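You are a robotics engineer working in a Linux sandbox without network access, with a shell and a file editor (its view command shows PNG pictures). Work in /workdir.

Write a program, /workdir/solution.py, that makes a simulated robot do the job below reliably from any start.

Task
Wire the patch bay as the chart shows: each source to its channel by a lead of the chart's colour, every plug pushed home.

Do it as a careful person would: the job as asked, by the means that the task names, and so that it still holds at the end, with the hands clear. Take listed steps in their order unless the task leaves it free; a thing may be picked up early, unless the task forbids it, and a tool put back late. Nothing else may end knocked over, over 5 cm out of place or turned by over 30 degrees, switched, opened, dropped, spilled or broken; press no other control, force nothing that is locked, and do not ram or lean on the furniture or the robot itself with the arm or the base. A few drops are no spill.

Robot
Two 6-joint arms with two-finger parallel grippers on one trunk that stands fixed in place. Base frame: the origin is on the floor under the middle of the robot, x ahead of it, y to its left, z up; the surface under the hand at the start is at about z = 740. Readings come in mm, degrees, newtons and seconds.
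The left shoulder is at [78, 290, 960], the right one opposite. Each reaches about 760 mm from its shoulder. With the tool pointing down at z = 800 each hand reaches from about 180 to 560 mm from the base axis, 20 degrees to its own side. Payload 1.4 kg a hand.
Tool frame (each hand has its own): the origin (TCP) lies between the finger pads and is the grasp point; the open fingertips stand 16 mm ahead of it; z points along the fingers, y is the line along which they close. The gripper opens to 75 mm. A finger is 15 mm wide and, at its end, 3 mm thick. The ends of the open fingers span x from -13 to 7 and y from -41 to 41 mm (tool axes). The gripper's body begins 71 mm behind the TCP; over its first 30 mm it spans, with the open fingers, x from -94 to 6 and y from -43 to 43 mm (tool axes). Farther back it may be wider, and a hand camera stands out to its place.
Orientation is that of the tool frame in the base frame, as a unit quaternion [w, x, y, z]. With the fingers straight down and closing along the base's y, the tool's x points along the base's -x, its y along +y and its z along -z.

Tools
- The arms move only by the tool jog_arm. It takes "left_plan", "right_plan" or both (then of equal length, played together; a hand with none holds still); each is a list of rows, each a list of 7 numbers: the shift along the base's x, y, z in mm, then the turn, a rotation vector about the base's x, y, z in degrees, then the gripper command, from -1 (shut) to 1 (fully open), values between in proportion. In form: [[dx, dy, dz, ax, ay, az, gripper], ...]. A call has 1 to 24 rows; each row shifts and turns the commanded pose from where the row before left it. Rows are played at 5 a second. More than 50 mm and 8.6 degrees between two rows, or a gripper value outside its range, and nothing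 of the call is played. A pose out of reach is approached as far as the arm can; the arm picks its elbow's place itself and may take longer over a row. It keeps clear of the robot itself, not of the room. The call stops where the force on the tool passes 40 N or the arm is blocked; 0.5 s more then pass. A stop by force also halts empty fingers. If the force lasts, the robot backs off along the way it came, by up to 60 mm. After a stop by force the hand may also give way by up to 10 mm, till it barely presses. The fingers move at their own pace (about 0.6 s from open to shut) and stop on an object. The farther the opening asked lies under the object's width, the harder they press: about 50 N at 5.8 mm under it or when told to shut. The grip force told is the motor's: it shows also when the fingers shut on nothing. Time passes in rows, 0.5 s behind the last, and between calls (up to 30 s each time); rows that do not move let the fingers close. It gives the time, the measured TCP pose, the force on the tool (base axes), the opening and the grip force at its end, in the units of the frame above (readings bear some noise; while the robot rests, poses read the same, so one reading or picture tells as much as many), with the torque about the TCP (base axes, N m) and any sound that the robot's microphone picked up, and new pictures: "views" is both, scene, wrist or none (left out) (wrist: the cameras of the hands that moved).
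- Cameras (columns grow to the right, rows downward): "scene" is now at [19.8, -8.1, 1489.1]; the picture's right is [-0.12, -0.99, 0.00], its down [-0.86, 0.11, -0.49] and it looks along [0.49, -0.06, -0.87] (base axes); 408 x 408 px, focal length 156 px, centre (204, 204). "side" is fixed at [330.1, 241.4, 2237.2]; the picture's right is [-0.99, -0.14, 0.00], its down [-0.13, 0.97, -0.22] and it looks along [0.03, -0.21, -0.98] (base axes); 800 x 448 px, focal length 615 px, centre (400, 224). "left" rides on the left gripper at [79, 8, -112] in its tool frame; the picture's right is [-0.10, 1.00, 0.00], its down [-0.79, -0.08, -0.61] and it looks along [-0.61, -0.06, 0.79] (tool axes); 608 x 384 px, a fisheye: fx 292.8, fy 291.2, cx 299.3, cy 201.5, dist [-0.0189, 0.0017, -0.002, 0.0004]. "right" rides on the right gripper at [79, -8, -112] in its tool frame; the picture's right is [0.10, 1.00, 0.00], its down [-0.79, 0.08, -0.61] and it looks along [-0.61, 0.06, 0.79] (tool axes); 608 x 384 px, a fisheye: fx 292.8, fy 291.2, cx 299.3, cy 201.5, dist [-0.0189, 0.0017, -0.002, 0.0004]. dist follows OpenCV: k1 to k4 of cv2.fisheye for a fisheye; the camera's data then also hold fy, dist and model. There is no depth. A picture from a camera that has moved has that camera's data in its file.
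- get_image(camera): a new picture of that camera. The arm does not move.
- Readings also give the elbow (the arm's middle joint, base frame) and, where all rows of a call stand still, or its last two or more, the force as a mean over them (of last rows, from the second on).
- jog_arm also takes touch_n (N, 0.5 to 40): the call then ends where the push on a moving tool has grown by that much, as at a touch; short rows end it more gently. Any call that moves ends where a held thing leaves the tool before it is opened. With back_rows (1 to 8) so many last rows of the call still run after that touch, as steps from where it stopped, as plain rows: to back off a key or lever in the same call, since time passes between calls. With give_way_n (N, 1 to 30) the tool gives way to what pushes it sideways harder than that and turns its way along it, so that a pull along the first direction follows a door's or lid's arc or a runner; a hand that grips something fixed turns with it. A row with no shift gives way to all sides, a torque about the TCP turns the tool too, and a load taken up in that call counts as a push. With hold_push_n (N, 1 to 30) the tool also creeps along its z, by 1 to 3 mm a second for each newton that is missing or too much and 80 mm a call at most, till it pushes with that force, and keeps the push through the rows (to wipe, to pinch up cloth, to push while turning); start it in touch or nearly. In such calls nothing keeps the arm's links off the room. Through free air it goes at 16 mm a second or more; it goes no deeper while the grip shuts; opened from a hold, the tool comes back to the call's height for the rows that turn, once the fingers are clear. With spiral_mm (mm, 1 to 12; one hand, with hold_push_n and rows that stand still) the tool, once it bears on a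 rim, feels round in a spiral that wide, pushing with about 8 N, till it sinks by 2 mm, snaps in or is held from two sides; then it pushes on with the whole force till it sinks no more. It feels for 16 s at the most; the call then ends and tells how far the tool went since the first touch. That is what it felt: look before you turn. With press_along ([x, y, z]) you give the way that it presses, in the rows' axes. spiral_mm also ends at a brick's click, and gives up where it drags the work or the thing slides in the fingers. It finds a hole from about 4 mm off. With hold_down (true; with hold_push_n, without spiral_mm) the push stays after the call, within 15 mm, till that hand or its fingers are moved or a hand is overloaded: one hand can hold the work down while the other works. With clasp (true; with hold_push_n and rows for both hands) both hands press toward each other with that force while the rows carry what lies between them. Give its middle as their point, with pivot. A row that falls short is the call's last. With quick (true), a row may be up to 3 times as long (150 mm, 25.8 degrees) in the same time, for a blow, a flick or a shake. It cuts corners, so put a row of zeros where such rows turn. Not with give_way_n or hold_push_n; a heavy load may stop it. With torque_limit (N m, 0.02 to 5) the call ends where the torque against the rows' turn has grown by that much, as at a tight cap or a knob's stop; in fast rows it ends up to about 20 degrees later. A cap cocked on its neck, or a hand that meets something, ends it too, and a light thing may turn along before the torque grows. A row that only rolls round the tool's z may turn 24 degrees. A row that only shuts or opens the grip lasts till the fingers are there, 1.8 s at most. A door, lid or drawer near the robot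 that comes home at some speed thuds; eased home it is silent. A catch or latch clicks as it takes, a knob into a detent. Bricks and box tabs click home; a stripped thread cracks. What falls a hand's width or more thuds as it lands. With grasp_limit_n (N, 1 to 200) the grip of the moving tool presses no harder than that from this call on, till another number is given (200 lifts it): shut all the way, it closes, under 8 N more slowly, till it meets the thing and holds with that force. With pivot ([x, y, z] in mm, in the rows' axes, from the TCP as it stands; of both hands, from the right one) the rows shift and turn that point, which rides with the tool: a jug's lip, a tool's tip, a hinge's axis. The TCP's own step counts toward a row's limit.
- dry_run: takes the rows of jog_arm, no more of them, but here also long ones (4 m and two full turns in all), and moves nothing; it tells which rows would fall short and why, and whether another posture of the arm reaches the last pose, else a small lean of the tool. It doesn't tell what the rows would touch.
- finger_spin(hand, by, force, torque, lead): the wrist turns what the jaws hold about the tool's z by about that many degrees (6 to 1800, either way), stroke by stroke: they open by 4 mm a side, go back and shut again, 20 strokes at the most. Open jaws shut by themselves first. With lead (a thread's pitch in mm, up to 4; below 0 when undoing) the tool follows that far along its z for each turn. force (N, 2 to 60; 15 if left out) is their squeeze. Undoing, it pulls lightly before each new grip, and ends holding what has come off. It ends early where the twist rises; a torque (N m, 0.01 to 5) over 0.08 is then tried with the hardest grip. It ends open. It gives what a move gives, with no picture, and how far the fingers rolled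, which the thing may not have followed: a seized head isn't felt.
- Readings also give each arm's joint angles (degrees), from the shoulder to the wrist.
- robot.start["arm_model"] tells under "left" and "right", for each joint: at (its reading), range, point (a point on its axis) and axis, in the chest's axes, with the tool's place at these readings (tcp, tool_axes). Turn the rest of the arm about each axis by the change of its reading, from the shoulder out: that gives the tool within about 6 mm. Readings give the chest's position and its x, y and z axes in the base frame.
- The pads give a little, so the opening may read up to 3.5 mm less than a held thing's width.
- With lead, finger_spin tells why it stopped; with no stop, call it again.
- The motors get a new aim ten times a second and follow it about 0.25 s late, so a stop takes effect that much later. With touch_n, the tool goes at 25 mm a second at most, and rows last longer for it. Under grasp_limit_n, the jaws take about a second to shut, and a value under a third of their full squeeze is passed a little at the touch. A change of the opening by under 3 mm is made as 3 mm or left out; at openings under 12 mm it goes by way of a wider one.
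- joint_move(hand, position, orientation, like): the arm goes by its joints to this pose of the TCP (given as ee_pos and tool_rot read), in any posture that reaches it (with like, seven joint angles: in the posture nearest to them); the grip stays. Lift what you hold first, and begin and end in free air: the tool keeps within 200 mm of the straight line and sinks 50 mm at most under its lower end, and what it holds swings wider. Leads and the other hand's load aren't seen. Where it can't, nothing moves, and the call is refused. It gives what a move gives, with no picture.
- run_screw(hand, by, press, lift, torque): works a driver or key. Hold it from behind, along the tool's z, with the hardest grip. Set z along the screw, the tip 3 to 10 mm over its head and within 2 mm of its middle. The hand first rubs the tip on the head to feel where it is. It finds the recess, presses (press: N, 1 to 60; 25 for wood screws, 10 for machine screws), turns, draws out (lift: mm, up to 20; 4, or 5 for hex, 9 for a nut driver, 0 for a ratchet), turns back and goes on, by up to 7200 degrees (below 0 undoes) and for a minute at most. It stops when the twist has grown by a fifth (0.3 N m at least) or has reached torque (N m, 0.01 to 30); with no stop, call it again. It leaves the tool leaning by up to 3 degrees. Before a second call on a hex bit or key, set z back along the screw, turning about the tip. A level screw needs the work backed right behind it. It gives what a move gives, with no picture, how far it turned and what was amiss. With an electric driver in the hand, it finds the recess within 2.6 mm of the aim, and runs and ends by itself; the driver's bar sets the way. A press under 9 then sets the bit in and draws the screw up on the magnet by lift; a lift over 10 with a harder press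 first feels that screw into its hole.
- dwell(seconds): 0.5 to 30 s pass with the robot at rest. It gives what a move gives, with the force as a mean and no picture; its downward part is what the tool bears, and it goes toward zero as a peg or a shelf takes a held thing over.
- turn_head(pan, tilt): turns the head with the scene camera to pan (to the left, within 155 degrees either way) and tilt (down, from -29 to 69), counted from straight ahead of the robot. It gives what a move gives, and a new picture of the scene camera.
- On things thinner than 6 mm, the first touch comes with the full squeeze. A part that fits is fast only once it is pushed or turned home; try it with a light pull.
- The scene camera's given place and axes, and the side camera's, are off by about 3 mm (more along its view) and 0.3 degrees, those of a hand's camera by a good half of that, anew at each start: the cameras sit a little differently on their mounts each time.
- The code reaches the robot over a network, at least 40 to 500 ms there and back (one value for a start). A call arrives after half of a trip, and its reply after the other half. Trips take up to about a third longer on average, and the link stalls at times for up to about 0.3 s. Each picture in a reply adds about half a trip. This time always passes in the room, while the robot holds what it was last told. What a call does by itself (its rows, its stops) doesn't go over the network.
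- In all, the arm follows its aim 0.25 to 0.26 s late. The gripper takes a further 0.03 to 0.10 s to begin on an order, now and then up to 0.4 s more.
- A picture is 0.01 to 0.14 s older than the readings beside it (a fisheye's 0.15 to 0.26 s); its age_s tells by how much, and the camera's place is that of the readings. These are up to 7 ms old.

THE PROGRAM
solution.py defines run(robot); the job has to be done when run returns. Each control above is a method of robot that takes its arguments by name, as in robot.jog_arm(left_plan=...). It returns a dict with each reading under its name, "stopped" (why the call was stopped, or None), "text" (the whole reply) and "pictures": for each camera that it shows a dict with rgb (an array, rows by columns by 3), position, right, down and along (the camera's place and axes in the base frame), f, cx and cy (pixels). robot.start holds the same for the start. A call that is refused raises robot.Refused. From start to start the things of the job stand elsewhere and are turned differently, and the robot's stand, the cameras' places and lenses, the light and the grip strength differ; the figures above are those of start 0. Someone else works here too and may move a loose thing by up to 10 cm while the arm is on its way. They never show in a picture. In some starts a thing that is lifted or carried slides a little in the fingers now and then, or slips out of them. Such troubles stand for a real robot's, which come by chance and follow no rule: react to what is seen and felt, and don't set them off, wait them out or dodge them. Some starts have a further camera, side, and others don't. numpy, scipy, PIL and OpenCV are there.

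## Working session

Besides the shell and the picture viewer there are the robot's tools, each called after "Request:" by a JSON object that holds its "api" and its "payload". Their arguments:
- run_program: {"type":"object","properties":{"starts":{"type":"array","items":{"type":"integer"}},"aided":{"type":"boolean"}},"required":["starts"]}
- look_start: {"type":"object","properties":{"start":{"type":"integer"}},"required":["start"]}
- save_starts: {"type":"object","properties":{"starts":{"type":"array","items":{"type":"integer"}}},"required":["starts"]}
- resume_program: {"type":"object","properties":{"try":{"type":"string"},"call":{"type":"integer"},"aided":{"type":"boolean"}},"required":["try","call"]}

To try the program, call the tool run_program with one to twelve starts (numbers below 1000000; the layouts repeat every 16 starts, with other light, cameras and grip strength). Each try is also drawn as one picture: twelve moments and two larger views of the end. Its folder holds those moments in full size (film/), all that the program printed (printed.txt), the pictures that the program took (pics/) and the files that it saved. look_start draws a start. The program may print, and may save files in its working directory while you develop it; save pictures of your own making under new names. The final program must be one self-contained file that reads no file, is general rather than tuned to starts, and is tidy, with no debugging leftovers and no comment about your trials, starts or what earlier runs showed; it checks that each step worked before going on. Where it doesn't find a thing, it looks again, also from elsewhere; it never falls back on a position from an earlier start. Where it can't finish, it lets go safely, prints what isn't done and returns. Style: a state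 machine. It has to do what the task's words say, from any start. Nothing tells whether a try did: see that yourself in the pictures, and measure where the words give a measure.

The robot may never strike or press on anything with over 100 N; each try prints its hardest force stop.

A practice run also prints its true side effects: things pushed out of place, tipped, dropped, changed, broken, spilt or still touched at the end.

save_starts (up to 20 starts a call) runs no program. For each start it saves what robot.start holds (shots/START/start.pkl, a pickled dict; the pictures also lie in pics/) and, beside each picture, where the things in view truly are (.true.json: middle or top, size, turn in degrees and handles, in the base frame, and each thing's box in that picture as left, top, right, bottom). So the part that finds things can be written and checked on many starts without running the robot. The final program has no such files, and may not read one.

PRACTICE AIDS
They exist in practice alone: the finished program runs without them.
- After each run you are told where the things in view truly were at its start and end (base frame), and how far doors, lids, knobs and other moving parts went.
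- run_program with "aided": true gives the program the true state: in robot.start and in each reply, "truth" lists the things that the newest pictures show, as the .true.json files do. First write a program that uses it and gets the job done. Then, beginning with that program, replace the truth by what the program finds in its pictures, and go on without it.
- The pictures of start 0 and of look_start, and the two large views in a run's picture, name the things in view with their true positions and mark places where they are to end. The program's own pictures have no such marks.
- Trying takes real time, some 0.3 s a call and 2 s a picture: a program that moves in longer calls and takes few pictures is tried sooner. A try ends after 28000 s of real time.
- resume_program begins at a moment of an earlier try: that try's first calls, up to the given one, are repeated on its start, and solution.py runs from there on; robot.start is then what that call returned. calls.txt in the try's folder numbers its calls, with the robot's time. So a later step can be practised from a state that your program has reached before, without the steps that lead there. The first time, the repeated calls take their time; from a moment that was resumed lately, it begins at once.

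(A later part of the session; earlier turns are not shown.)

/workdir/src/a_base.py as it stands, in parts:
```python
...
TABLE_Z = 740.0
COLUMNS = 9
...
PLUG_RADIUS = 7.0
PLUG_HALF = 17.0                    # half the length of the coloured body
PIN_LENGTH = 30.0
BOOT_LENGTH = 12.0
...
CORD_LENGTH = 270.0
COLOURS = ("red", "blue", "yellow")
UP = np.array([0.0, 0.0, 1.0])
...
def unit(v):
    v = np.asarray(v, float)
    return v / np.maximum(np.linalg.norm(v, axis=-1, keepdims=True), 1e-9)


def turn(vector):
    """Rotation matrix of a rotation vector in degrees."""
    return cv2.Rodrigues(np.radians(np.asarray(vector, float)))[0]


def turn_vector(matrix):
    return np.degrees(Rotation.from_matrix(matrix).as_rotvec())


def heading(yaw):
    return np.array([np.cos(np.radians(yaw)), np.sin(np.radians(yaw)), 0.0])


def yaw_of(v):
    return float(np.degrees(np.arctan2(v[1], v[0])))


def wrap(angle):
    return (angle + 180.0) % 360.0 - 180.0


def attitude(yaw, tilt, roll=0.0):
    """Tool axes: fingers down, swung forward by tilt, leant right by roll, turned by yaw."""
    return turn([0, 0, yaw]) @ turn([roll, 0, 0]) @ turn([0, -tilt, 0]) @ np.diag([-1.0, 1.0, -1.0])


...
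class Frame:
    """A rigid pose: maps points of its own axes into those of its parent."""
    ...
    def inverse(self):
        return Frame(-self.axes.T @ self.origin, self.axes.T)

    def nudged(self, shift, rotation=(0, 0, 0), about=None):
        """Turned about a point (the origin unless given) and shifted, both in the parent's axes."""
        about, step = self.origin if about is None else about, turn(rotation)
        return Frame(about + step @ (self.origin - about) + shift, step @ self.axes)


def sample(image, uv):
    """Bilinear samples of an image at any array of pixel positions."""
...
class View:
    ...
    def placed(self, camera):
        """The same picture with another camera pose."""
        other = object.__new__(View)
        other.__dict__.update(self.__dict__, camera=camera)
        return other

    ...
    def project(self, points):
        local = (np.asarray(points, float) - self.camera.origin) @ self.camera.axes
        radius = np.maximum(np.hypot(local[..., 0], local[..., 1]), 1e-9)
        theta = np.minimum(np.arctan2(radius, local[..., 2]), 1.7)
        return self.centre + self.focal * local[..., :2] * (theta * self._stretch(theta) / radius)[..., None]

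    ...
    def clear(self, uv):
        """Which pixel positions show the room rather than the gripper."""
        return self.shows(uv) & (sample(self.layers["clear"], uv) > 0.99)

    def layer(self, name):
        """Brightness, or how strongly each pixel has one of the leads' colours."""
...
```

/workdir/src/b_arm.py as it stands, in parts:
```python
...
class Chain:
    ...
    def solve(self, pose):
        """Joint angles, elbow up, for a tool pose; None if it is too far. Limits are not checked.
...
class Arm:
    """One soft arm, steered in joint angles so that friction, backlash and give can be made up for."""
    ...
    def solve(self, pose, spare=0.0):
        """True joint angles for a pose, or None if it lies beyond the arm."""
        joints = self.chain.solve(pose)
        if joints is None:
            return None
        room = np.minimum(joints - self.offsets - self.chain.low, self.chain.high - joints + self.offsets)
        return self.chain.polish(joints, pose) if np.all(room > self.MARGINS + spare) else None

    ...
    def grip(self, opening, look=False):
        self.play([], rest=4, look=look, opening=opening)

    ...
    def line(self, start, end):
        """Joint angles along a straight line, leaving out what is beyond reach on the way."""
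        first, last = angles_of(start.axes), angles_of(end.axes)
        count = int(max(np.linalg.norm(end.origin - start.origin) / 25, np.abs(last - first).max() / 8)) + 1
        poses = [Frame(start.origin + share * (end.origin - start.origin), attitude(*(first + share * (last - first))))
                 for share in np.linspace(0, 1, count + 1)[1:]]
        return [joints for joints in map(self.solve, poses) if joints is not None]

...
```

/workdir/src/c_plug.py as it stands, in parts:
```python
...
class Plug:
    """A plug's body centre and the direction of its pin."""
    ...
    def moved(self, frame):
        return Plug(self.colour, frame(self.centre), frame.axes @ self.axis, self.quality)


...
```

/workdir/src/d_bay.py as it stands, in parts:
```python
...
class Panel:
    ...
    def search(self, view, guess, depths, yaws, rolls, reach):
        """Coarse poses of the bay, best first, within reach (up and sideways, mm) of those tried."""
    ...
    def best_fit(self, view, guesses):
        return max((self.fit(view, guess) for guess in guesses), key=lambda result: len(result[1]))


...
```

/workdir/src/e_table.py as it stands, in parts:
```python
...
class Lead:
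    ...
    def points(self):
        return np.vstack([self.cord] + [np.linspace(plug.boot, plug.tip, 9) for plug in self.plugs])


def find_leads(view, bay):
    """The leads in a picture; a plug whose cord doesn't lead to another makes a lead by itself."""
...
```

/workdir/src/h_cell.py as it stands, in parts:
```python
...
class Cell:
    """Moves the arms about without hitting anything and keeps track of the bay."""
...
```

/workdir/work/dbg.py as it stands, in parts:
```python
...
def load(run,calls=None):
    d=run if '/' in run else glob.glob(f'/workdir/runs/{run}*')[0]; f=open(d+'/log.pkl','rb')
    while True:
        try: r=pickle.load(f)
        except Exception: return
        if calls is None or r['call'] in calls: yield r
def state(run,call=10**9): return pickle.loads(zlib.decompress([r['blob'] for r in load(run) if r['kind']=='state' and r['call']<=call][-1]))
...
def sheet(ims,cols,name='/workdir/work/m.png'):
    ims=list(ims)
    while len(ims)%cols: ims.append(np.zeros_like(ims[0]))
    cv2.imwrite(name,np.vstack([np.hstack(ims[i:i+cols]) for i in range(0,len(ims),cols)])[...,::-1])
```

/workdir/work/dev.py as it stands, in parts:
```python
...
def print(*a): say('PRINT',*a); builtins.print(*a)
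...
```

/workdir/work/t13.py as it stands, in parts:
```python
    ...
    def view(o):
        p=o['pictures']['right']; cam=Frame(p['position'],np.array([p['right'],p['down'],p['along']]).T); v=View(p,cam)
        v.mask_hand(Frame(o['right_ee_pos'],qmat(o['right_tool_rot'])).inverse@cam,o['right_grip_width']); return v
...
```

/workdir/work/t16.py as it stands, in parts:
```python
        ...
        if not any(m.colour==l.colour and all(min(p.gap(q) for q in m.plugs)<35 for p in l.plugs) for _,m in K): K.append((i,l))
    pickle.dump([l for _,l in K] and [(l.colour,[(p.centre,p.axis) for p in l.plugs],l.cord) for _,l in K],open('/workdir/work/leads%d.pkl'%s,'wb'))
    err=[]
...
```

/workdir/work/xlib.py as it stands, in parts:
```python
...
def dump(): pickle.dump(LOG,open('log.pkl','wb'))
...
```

```bash
cd /workdir && cat > work/t17.py <<'EOF'
exec(open('/workdir/work/dbg.py').read())
import json
# gather sightings (bay in tool frame) and plug rays with truth
D={}
for run in sorted(glob.glob('/workdir/runs/01[01]_*')):
    s=int(run.split('start')[-1]); T={}
    for f in glob.glob(f'/workdir/shots/{s}/pics/*.true.json'):
        for t in json.load(open(f))['things']:
            if 'plug' in t['name']: T[tuple(t['centre'])]=t['name'][0]
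    c=state(run); S=[]; P=[]
    for r in load(run):
        if r['kind']!='call' or r['view'] is None: continue
        arm=getattr(c,r['hand']); v=r['view']; raw=r['reading']-Arm.BACKLASH*np.tanh((r['aim']-r['reading'])/0.3)
        v=v.placed(arm.chain.pose(raw+arm.offsets)@arm.mount); tool=arm.chain.pose(raw+arm.offsets)
        if r['who'][0] in('calibrate','find_bay','overhead'):
            g=c.panel.search(v,c.bay,range(-15,16,15),(-3,0,3),(-2,0,2),(24,30)); bay,ag=c.panel.best_fit(v,g[:3])
            if len(ag)>=14: S.append((r['hand'],r['who'][0],raw,r['reading'],tool.inverse@bay,len(ag)))
        if r['who'][0]=='overhead':
            for l in find_leads(v,c.bay):
                if len(l.plugs)==2 and l.slant<48:
                    m=np.mean([p.centre+9*p.axis for p in l.plugs],0)
                    TT=[np.array(k) for k,n in T.items() if n==l.colour[0] and np.linalg.norm(np.array(k)-m)<55]
                    if len(TT)==2: P.append((r['hand'],raw,tool.inverse(m),np.mean(TT,0)))
    D[s]=(c.left.chain,c.right.chain,c.left.mount,c.right.mount,c.bay,S,P); print(s,[(x[0][0],x[1][0],x[-1]) for x in S],len(P))
for k in (Chain,Frame): k.__module__='sol'
pickle.dump(D,open('/workdir/work/caldata.pkl','wb'))
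EOF
time python3 work/t17.py 2>&1 | tail -4 | cut -c1-400
cat > work/t18.py <<'EOF'
exec(open('/workdir/work/dbg.py').read())
D=pickle.load(open('/workdir/work/caldata.pkl','rb'))
def trial(prior,mean=np.zeros(6),tool=None,over=False,sp=3,sr=0.6,show=False):
    E=[];M=[];O=[]
    for s,(L,R,ml,mr,bay0,S,P) in D.items():
        ch={'left':L,'right':R}; mt={'left':ml,'right':mr}; n=12 if tool else 6
        def pose(h,j,x):
            o=x[3:].reshape(2,n)[int(h=='left')]; p=ch[h].pose(j+o[:6])
            return p@Frame(o[6:9],turn(o[9:12])) if tool else p
        pr=np.tile(np.r_[prior,tool or []],2); mu=np.tile(np.r_[mean,np.zeros(n-6)],2)
        def res(x):
            true=bay0.nudged([x[0],x[1],0],[0,0,x[2]]); rows=[(x[3:]-mu)/pr]
            for h,w,j,_,seen,_ in S:
                if w=='overhead' and not over: continue
                e=true.inverse@pose(h,j,x)@seen; rows+=[(e([0,0,50])-[0,0,50])/sp,turn_vector(e.axes)/sr]
            return np.concatenate(rows)
        r=least_squares(res,np.zeros(3+2*n),loss='soft_l1',f_scale=2,diff_step=None,max_nfev=8); x=r.x; O.append(x[3:].reshape(2,n))
        M+=list(np.linalg.norm(r.fun[2*n:].reshape(-1,6)[:,:3]*sp,axis=1))
        for h,j,m,t in P:
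            p=pose(h,j,x); eye=(p@mt[h]).origin; ray=p(m)-eye; E.append((eye+ray*(747-eye[2])/ray[2]-t)[:2])
    E=np.array(E); print(prior,tool,over,'mean',E.mean(0),'rms',np.sqrt((E**2).mean(0)),'max',np.abs(E).max(0),'miss',np.mean(M).round(1))
    if show: print(np.mean(O,0),'\n',np.std(O,0))
if __name__=='__main__':
    trial([2]*6,show=True); trial([.6,.6,.6,2,2,2],show=True); trial([.6,.6,.6,2,2,2],over=True); trial([.6,.6,.6,1.5,1.5,1.5],tool=[2,2,2,1,1,1],over=True,show=True); trial([1,1,1,1.5,1.5,1.5],over=True,sr=0.4,sp=4)
EOF
time python3 work/t18.py
```

```text
5 [('r', 'f', 46), ('r', 'c', 48), ('r', 'c', 38), ('r', 'c', 51), ('l', 'c', 40), ('l', 'c', 37), ('l', 'c', 45), ('l', 'c', 52), ('l', 'o', 32), ('l', 'o', 19), ('r', 'o', 25), ('r', 'o', 23)] 7
7 [('r', 'f', 53), ('r', 'c', 54), ('r', 'c', 40), ('r', 'c', 52), ('l', 'c', 35), ('l', 'c', 34), ('l', 'c', 38), ('l', 'c', 44), ('l', 'o', 25), ('l', 'o', 16), ('r', 'o', 31), ('r', 'o', 23)] 6
8 [('r', 'f', 54), ('r', 'c', 53), ('r', 'c', 40), ('r', 'c', 52), ('r', 'c', 53), ('l', 'c', 38), ('l', 'c', 48), ('l', 'c', 50), ('l', 'o', 32), ('l', 'o', 14), ('r', 'o', 36), ('r', 'o', 28)] 4
9 [('r', 'f', 54), ('r', 'c', 46), ('r', 'c', 39), ('r', 'c', 53), ('r', 'c', 49), ('l', 'c', 44), ('l', 'c', 42), ('l', 'c', 50), ('l', 'c', 52), ('l', 'o', 36), ('l', 'o', 29), ('r', 'o', 22), ('r', 'o', 29), ('r', 'o', 14)] 9
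[2, 2, 2, 2, 2, 2] None False mean [0.96 1.85] rms [8.48 8.95] max [25.25 26.43] miss 3.8
[[ 0.4  -0.83  1.13 -0.36 -0.17 -0.6 ]
 [-0.81 -0.29  0.75  0.45 -0.44 -0.46]] 
 [[1.32 0.55 0.49 1.66 1.43 1.63]
 [1.07 0.63 0.64 1.43 1.57 1.81]]
[0.6, 0.6, 0.6, 2, 2, 2] None False mean [1.85 0.9 ] rms [7.91 7.23] max [24.79 22.52] miss 4.1
[[ 0.21 -0.28  0.4  -0.04 -0.19 -0.66]
 [-0.64  0.15  0.22  0.56 -0.28 -0.39]] 
 [[1.01 0.33 0.19 1.7  1.39 1.64]
 [0.75 0.4  0.19 1.48 1.53 1.86]]
[0.6, 0.6, 0.6, 2, 2, 2] None True mean [1.59 1.22] rms [7.92 7.43] max [27.61 23.11] miss 4.8
[0.6, 0.6, 0.6, 1.5, 1.5, 1.5] [2, 2, 2, 1, 1, 1] True mean [1.27 1.78] rms [7.66 7.16] max [27.43 24.12] miss 3.6
[[ 0.02 -0.05  0.13  0.5  -0.08 -0.51 -0.46  0.81  1.4  -0.44 -0.66 -0.37]
 [-0.58 -0.07  0.08  0.97 -0.34 -0.4  -0.55 -0.01  2.78 -0.37 -0.1   0.15]] 
 [[1.07 0.18 0.19 1.76 1.4  1.27 0.74 0.68 0.73 0.2  0.2  0.53]
 [0.8  0.21 0.21 1.5  1.44 1.37 1.19 0.58 0.98 0.16 0.4  0.57]]
[1, 1, 1, 1.5, 1.5, 1.5] None True mean [2.16 0.73] rms [8.17 7.62] max [27.9  23.51] miss 5.0
real	2m3.134s
user	2m2.278s
sys	0m1.236s

real	0m14.515s
user	0m14.638s
sys	0m0.028s
```

```bash
cd /workdir && cat > src/f_chart.py <<'EOF'


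# ---------------------------------------------------------------------------
# The chart
# ---------------------------------------------------------------------------

def dot_rows(dots, weights):
    """Straight, evenly spaced rows of one dot a column, best first, each from left to right."""
    rows = []
    for a, b in itertools.permutations(dots, 2):
        span = b - a
        pitch = np.linalg.norm(span) / (COLUMNS - 1)
        if pitch < 20 or span[0] < 4 * abs(span[1]):
            continue
        along, across = ((dots - a) @ np.array([unit(span), unit(span)[::-1] * [1, -1]]).T).T
        places = np.arange(COLUMNS)[:, None]
        for bow in (-0.024, -0.012, 0.0, 0.012, 0.024):
            distance = np.hypot(along - pitch * (places + bow * places * (COLUMNS - 1 - places)), 2 * across)
            if distance.min(1).max() < 0.2 * pitch:
                rows.append((weights[distance.argmin(1)].min(), tuple(distance.argmin(1))))
    return [dots[list(row)] for _, row in sorted(set(rows), reverse=True)]


def read_chart(view, bay):
    """The chart's connections as (source jack, channel jack, colour), or None if it can't be read."""
    y, z = np.meshgrid(np.arange(400, -400, -1.25), np.arange(480, 80, -1.25))
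    uv = view.project(bay(np.stack([0 * y + 200, y, z], -1)))
    light = sample(view.rgb.max(-1).astype(np.float32), uv)
    paper = cv2.GaussianBlur(cv2.dilate(light, np.ones((21, 21))), (0, 0), 5) + 10
    solid = cv2.GaussianBlur(cv2.erode(1 - light / paper, cv2.getStructuringElement(cv2.MORPH_ELLIPSE, (5, 5))), (0, 0), 1.5)
    spot = (solid - cv2.GaussianBlur(solid, (0, 0), 6)) * view.clear(uv)
    rows, columns = np.nonzero((spot == cv2.dilate(spot, np.ones((11, 11)))) & (spot > 0.15))
    order = np.argsort(-spot[rows, columns])[:70]
    dots = np.column_stack([columns, rows])[order].astype(float)
    tints = [sample(np.clip(view.layer(colour) / 0.3, 0, 1), uv) for colour in COLOURS]
    shares = np.linspace(0.15, 0.85, 24)[:, None]
    for upper, lower in itertools.permutations(dot_rows(dots, spot[rows, columns][order])[:4], 2):
        if np.min(lower[:, 1] - upper[:, 1]) < 20:
            continue
        lines = upper[:, None, None] + shares * (lower[None, :, None] - upper[:, None, None])
        inked = np.array([sample(image, lines) for image in tints])
        own = inked.mean(-1)
        score = np.minimum(inked.max(0).mean(-1), 1.5 * own.max(0))
        sources, channels = linear_sum_assignment(-score)
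        if score[sources, channels].min() > 0.6:
            return [(int(source), COLUMNS + int(channel), COLOURS[own[:, source, channel].argmax()])
                    for source, channel in zip(sources, channels)]
    return None
EOF
cat > work/t19.py <<'EOF'
exec(open('/workdir/work/dbg.py').read())
ims=[]
for run in sorted(glob.glob('/workdir/runs/01[01]_*')):
    c=state(run); V=[r for r in load(run) if r['kind']=='survey'][0]['chart']; t=time.time()
    R=[read_chart(v,c.bay) for v in V]
    print(run[-7:],[r and ''.join('%d%s'%(b-8,k[0]) for a,b,k in r) for r in R],round(time.time()-t,2))
    for v,r in zip(V,R):
        if r is None:
            y, z = np.meshgrid(np.arange(400, -400, -1.25), np.arange(480, 80, -1.25)); ims.append(sample(v.rgb,v.project(c.bay(np.stack([0 * y + 200, y, z], -1)))))
if ims: sheet(ims[:6],3)
EOF
python3 work/t19.py
```

```text
_start0 ['2r4r1r6b3b8b5y9y7y', '2r4r1r6b3b8b5y9y7y'] 0.27
_start6 ['2r4r1r6b3b8b5y9y7y', '2r4r1r6b3b8b5y9y7y'] 0.27
_start1 ['2r4r1r6b3b8b5y9y7y', '2r4r1r6b3b8b5y9y7y'] 0.25
start10 ['2r4r1r6b3b8b5y9y7y', '2r4r1r6b3b8b5y9y7y'] 0.28
start11 ['2r4r1r6b3b8b5y9y7y', '2r4r1r6b3b8b5y9y7y'] 0.25
start12 ['2r4r1r6b3b8b5y9y7y', '2r4r1r6b3b8b5y9y7y'] 0.26
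start13 ['2r4r1r6b3b8b5y9y7y', '2r4r1r6b3b8b5y9y7y'] 0.26
_start2 ['2r4r1r6b3b8b5y9y7y', '2r4r1r6b3b8b5y9y7y'] 0.24
_start3 ['2r4r1r6b3b8b5y9y7y', '2r4r1r6b3b8b5y9y7y'] 0.26
_start4 ['2r4r1r6b3b8b5y9y7y', '2r4r1r6b3b8b5y9y7y'] 0.26
_start5 ['2r4r1r6b3b8b5y9y7y', '2r4r1r6b3b8b5y9y7y'] 0.25
_start7 ['2r4r1r6b3b8b5y9y7y', '2r4r1r6b3b8b5y9y7y'] 0.25
_start8 ['2r4r1r6b3b8b5y9y7y', '2r4r1r6b3b8b5y9y7y'] 0.26
_start9 ['2r4r1r6b3b8b5y9y7y', '2r4r1r6b3b8b5y9y7y'] 0.23
```

```bash
cd /workdir && ls src && cat > work/t20.py <<'EOF'
exec(open('/workdir/work/dbg.py').read())
class R: pass
r=R(); r.start=pickle.load(open('/workdir/shots/0/start.pkl','rb'))
c=Cell(r); a=c.right
t=time.time()
for i in range(200): a.chain.solve(Frame([400,-200,800],attitude(0,42)))
print('solve ms',(time.time()-t)*5); t=time.time()
for i in range(200): a.solve(Frame([400,-200,800],attitude(0,42)))
print('solve+polish ms',(time.time()-t)*5)
for z,tilt in ((757,42),(1100,42),(1180,42),(1180,60)):
    print('z',z,'tilt',tilt,'(yaw range reachable; right arm)')
    for x in (250,300,350,420,500,580):
        row=[]
        for y in (300,200,100,0,-150,-300,-450):
            ok=[w for w in range(-150,181,10) if a.solve(Frame([x,y,z],attitude(w,tilt))) is not None]
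            runs=np.split(ok,np.flatnonzero(np.diff(ok)>10)+1) if ok else []
            row.append('%-20s'%','.join('%d..%d'%(q[0],q[-1]) for q in runs))
        print(x,''.join(row))
EOF
python3 work/t20.py
```

```text
a_base.py
b_arm.py
c_plug.py
d_bay.py
e_table.py
f_chart.py
h_cell.py
solve ms 0.23708105087280273
solve+polish ms 0.748363733291626
z 757 tilt 42 (yaw range reachable; right arm)
250 40..110             -10..150            -30..160            -30..150            -50..-20,100..120   -80..-70,70..80     -120..-100,20..50   
300 40..90              -10..140            -40..150            -40..140            -60..-10,70..120    -90..-60,60..90     -120..-70,10..60    
350                     0..120              -40..150            -50..140            -60..120            -90..-30,30..90     -120..60            
420                     10..100             -30..130            -50..130            -70..110            -90..90             -110..70            
500                                         -10..100            -50..110            -80..110            -90..90             -110..80            
580                                         20..50              -20..80             -60..90             -80..80             -90..60             
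z 1100 tilt 42 (yaw range reachable; right arm)
250                                         20..110             0..110              -10..80             -40..40             -80..10             
300                                         20..100             0..100              -20..80             -50..50             -80..20             
350                                         20..90              0..100              -30..80             -50..50             -80..30             
420                                                             0..80               -30..70             -50..50             -70..30             
500                                                                                 -20..60             -50..50             -60..20             
580                                                                                                     -10..10                                 
z 1180 tilt 42 (yaw range reachable; right arm)
250                                                             30..80              20..60                                  -60..-20            
300                                                             30..70              10..60              -20..20             -60..-10            
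350                                                             40..60              0..50               -20..20             -50..0              
420                                                                                 0..40               -20..20             -40..0              
500                                                                                                                                             
580                                                                                                                                             
z 1180 tilt 60 (yaw range reachable; right arm)
250                     50..90              20..110             10..110             0..80               -20..20             -80..0              
300                     60..70              20..100             0..100              -10..80             -40..40             -80..10             
350                                         20..90              0..90               -20..70             -40..40             -70..20             
420                                         30..70              0..80               -30..70             -50..50             -70..30             
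500                                                             10..50              -20..60             -50..50             -60..20             
580                                                                                 0..30               -30..30             -30..0              
```

```bash
cd /workdir && cat > src/g_grip.py <<'EOF'


# ---------------------------------------------------------------------------
# Grips, and the room that a hand needs
# ---------------------------------------------------------------------------

PLUGGING_TILT = 42.0                # the hand leans back over the cord, so that it can push
FINGER_ENDS = np.array([(x, y, 16.0) for x in (-13, 7) for y in (-10, 10)])
HAND = np.array(
    [(x, side * half, z) for side in (-1, 0, 1) for z, half, front, back in (
        (16, 17, -13, 7), (-15, 26, -42, 7), (-48, 38, -73, 7), (-71, 45, -94, 6), (-110, 52, -94, 6), (-200, 52, -94, 0))
     for x in np.linspace(front, back, 4)]
    + [(x, y, z) for x in (40, 75, 103) for y in (-32, 0, 32) for z in (-135, -95)], float)


class Grip:
    """How the hand stands to a plug that lies on the table; with a swing, the plug turns as the fingers shut."""

    def __init__(self, tilt, roll, swing):
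        self.tilt, self.roll, self.swing = tilt, roll, swing
        self.askew = abs(wrap(2 * swing) / 2)
        self.opening = 14 + 14 / np.cos(np.radians(self.askew)) + 20 * np.tan(np.radians(self.askew))
        self.cost = (roll / 12) ** 2 + (self.askew / 18) ** 2
        axes = attitude(swing, tilt, roll)
        depth = ((FINGER_ENDS @ axes.T)[:, 2].min() + PLUG_RADIUS) / np.cos(np.radians(roll))
        ahead = np.array([9, 3, 4]) @ np.cos(np.radians([90 - tilt, tilt, swing]))
        self.tool = Frame(-turn([0, 0, swing]) @ turn([roll, 0, 0]) @ [ahead, 0, depth], axes)

    def on(self, plug):
        return Frame(plug.centre, turn([0, 0, plug.yaw])) @ self.tool

    def held(self, colour):
        """Where the plug will sit in the tool's frame."""
        return Plug(colour, np.zeros(3), heading(self.swing + 180 * (abs(self.swing) > 90))).moved(self.tool.inverse)


SWINGS = (0, 10, -10, 20, -20, 30, -30)
PLUGGING_GRIPS = sorted((Grip(PLUGGING_TILT, roll, swing) for roll in (0, 7, -7, 14, -14) for swing in SWINGS),
                        key=lambda grip: grip.cost)
PLAIN_GRIPS = sorted((Grip(tilt, roll, wrap(swing + flip)) for tilt in (20, 5, 35) for flip in (0, 180)
                      for roll in (0, 10, -10, 20, -20, 30, -30) for swing in SWINGS + (40, -40)), key=lambda grip: grip.cost)


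def pose_for(held, goal):
    """The tool pose that brings a held plug to a goal, with the fingers side by side."""
    def axes(axis, side):
        side = unit(side - axis * (side @ axis))
        return np.column_stack([axis, side, np.cross(axis, side)])

    rotation = max((axes(goal.axis, sense * np.cross(UP, goal.axis)) @ axes(held.axis, np.array([0.0, 1, 0])).T
                    for sense in (1, -1)), key=lambda rotation: -rotation[2, 2])
    return Frame(goal.centre - rotation @ held.centre, rotation)


def hanging_tip(held, axes):
    """Where, from the TCP, the tip of a held lead's other plug hangs."""
    radius, leaving = 35.0, -axes @ held.axis
    rise = np.arcsin(leaving[2])
    drop = CORD_LENGTH + radius * (np.cos(rise) - np.pi / 2 - rise) + BOOT_LENGTH + 2 * PLUG_HALF + PIN_LENGTH
    return axes @ held.boot + radius * (1 + leaving[2]) * unit(leaving * [1, 1, 0]) - drop * UP


def cord_between(first, second, count=28):
    """Points along a cord that joins two plugs in one bow; None if they are too far apart."""
    t = np.linspace(0, 1, count)[:, None]
    for handle in range(210, 49, -10):
        inner = [(plug.boot - handle * plug.axis) * [1, 1, 0] + TABLE_Z * UP for plug in (first, second)]
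        curve = (1 - t) ** 3 * first.boot + 3 * t * (1 - t) * ((1 - t) * inner[0] + t * inner[1]) + t ** 3 * second.boot
        if np.linalg.norm(np.diff(curve, axis=0), axis=1).sum() < CORD_LENGTH:
            return curve
    return None


def box_clearance(points, boxes):
    """How far points keep from boxes (pairs of corners); below zero inside."""
    beyond = np.maximum(boxes[:, 0] - points[..., None, :], points[..., None, :] - boxes[:, 1])
    return np.where(beyond.max(-1) > 0, np.linalg.norm(np.maximum(beyond, 0), axis=-1), beyond.max(-1)).min(-1)


def finger_clearance(plug, grip, points):
    """How far points on the table keep from the place where the open fingers come down."""
    local = (points - plug.centre) @ turn([0, 0, plug.yaw + grip.swing])
    half = grip.opening / 2 + 4
    return box_clearance(local, np.array([[[-18, -half, -50], [12, half, 50]]])).min(initial=99.0)
EOF
cat > work/t21.py <<'EOF'
exec(open('/workdir/work/dbg.py').read())
for run in sorted(glob.glob('/workdir/runs/01[01]_*')):
    s=int(run.split('start')[-1]); c=state(run); L=pickle.load(open('/workdir/work/leads%d.pkl'%s,'rb')); out=[]
    for col,P,cord in sorted(L,key=lambda l:(np.sign(np.round(l[1][0][0][1]-c.bay.origin[1],-2)),l[1][0][0][0])):
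        if len(P)<2 and not(col=='red' and P[0][0][0]>650): continue
        r=[]
        for G in (PLUGGING_GRIPS,PLAIN_GRIPS):
            best=[]
            for p in P:
                p=Plug(col,*p)
                for a in c.arms:
                    g=next((g for g in G if a.solve(g.on(p),2) is not None and a.solve(g.on(p).nudged([0,0,45])) is not None),None)
                    if g: best.append((g.cost,a.hand[0],g.tilt,g.roll,int(g.swing)))
            if best: r.append('%s:%d,%d,%d'%min(best)[1:]); break
            r.append('*')
        out.append('%s(%d,%d,%d)%s'%(col[0],*P[0][0][:2],yaw_of(P[0][1]),''.join(r).replace(':42,',':')))
    print(s,' '.join(out))
EOF
python3 work/t21.py
```

```text
0 r(323,-277,101)r:0,-10 y(398,-372,95)r:0,-20 b(512,-378,91)r:0,-10 r(612,-416,89)r:-7,-20 b(328,-8,113)r:0,0 b(330,196,-101)l:0,0 y(455,203,-94)l:0,0 r(497,234,-80)l:0,0 y(695,201,-76)l:7,0
6 r(428,-372,111)r:0,-30 y(458,-489,96)r:0,-30 b(547,-517,89)r:-14,-20 r(666,-506,48)r:-7,-20 b(370,40,-86)l:0,0 b(462,-80,104)r:0,0 y(515,107,-93)l:0,0 r(602,91,-90)l:0,0
1 b(353,-183,112)r:0,0 y(358,-333,111)r:0,-30 b(516,-388,107)r:0,-30 r(585,-376,76)r:0,-10 b(262,97,-111)l:0,0 r(385,99,-103)l:0,0 y(392,241,-79)l:0,0 y(674,194,-106)l:14,30
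10 r(449,-149,102)r:0,0 y(490,-271,95)r:0,0 b(588,-284,94)r:0,0 r(639,-328,91)r:-7,-20 b(345,55,113)r:0,0 b(351,250,-94)l:0,0 y(473,287,-71)l:0,0 r(530,302,-92)l:0,0 y(685,302,-70)l:0,10
11 r(353,-394,70)r:0,0 y(410,-480,87)r:0,-20 b(535,-504,93)r:-7,-30 r(702,-493,97)*r:35,10,-160 b(383,-136,106)r:0,0 y(418,120,-57)l:0,0 r(516,112,-93)l:0,0 y(596,134,-81)l:0,0
12 r(392,-300,103)r:7,-10 y(478,-319,91)r:0,0 b(505,-322,90)r:0,0 r(629,-332,97)r:-7,-10 b(307,12,107)r:0,0 b(314,242,-83)l:0,0 y(391,264,-86)l:0,0 r(529,280,-92)l:0,0 y(578,263,-85)l:0,0
13 r(344,-200,106)r:0,0 y(469,-350,83)r:0,0 b(582,-339,102)r:0,-20 r(666,-327,92)r:-14,-20 b(314,-33,77)r:0,0 b(291,282,-89)l:0,0 y(326,171,-87)l:0,0 r(505,274,-98)l:0,0 y(670,293,-125)*l:35,0,-180
2 r(328,-324,110)r:0,-30 y(368,-406,92)r:0,-20 b(531,-475,94)r:0,-20 r(609,-440,122)*r:35,0,-180 b(299,141,-93)l:0,0 y(340,42,-87)l:0,0 b(378,-88,51)r:0,0 r(486,156,-100)l:0,0 y(632,166,-60)l:0,0
3 r(327,-193,82)r:0,0 y(481,-324,95)r:0,-10 b(555,-316,98)r:0,-10 r(629,-343,78)r:-7,-10 b(344,230,-102)l:0,0 b(366,61,80)r:0,0 y(468,206,-98)l:0,0 r(502,256,-88)l:0,0 y(712,242,-99)l:14,30
4 r(276,-340,91)r:0,-20 y(371,-328,98)r:0,-10 b(539,-435,90)r:0,-20 r(621,-449,72)r:0,-10 b(378,-144,113)r:0,0 b(313,133,-81)l:0,0 r(380,27,-100)l:0,0 y(465,196,-95)l:0,0 y(616,176,-105)l:7,20
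5 r(332,-244,80)r:0,0 y(374,-244,87)r:0,0 b(518,-305,91)r:0,0 r(619,-317,107)r:-14,-20 b(354,-22,123)r:0,0 b(356,252,-96)l:0,0 y(447,301,-73)l:0,0 r(498,321,-87)l:0,0
7 r(340,-226,83)r:0,0 y(488,-370,96)r:0,-10 y(497,-334,101)r:0,-10 b(567,-343,94)r:0,-10 r(620,-311,127)*r:35,0,-180 b(345,53,79)r:0,0 y(414,278,-114)l:-7,10 r(511,318,-91)l:0,0
8 r(340,-279,73)r:0,0 y(424,-402,93)r:0,-20 b(530,-383,97)r:0,-10 r(587,-371,76)r:0,-10 y(345,177,-95)l:0,0 b(388,40,95)r:0,0 r(485,237,-92)l:0,0 y(621,244,-87)l:0,0
9 r(303,-374,103)r:0,-30 y(471,-501,78)r:0,-10 b(538,-510,83)r:-7,-20 r(639,-468,94)*r:35,10,-180 b(448,-221,74)r:0,0 b(381,-11,-101)l:0,0 r(559,108,-88)l:0,0 y(639,151,-108)l:14,20
```

```bash
cd /workdir && cat > work/t22.py <<'EOF'
exec(open('/workdir/work/dbg.py').read())
from scipy.optimize import minimize
ims=[]
for run in ('010_start0','011_start11','011_start2','011_start9','011_start13','011_start7'):
    c=state(run); V=[]
    for r in load(run):
        if r['kind']=='call' and r['view'] is not None and r['who'][0] in('calibrate','find_bay'):
            v=r['view']; g=c.panel.search(v,c.bay,range(-30,31,15),(-3,0,3),(-2,0,2),(30,45)); bay,ag=c.panel.best_fit(v,g[:3])
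            if len(ag)>30: V.append(v.placed(bay.inverse@v.camera))
    def grid(x,step,ys=(330,-330),ts=(330,-130)):
        y,t=np.meshgrid(np.arange(*ys,-step),np.arange(*ts,-step))
        return np.stack([x[0]+t*np.sin(np.radians(x[1]))-y*np.radians(x[2]),y,130+t*np.cos(np.radians(x[1]))],-1)
    def score(x):
        G=grid(x,3,(180,-180),(200,0)); I=[];M=[]
        for v in V:
            uv=v.project(G); g=np.log(sample(v.layer('grey'),uv)+20); I.append(cv2.GaussianBlur(g,(0,0),1)-cv2.GaussianBlur(g,(0,0),5)); M.append(v.clear(uv))
        I=np.array(I)*M; return -((I.sum(0)**2).sum()-(I**2).sum())/(I**2).sum()
    x=min(itertools.product(range(110,260,8),(10,20,30),(-8,-4,0,4,8)),key=score); x=minimize(score,x,method='Nelder-Mead',options=dict(maxfev=120)).x
    print(run,x,score(x))
    G=grid(x,1.25); I=np.array([np.where(v.clear(v.project(G))[...,None],sample(v.rgb,v.project(G)),np.nan) for v in V])
    import warnings; warnings.simplefilter('ignore'); im=np.nan_to_num(np.nanmedian(I,0)).astype(np.uint8)
    for y in (-300,-200,200,300): cv2.line(im,(int((330-y)/1.25),0),(int((330-y)/1.25),367),(0,255,0),1)
    for t in (0,100,200,300): cv2.line(im,(0,int((330-t)/1.25)),(30,int((330-t)/1.25)),(0,255,0),1)
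    ims.append(im)
sheet(ims,3)
EOF
python3 work/t22.py
```

```text
010_start0 [164.51  29.39   1.64] -1.7511269
011_start11 [205.13  29.93   3.98] -2.56414
011_start2 [173.84  29.76   3.54] -2.254472
011_start9 [162.29  29.12   0.  ] -1.9706467
011_start13 [207.13  30.29   6.59] -1.8194625
011_start7 [184.6   31.53   0.  ] -1.7873616
```

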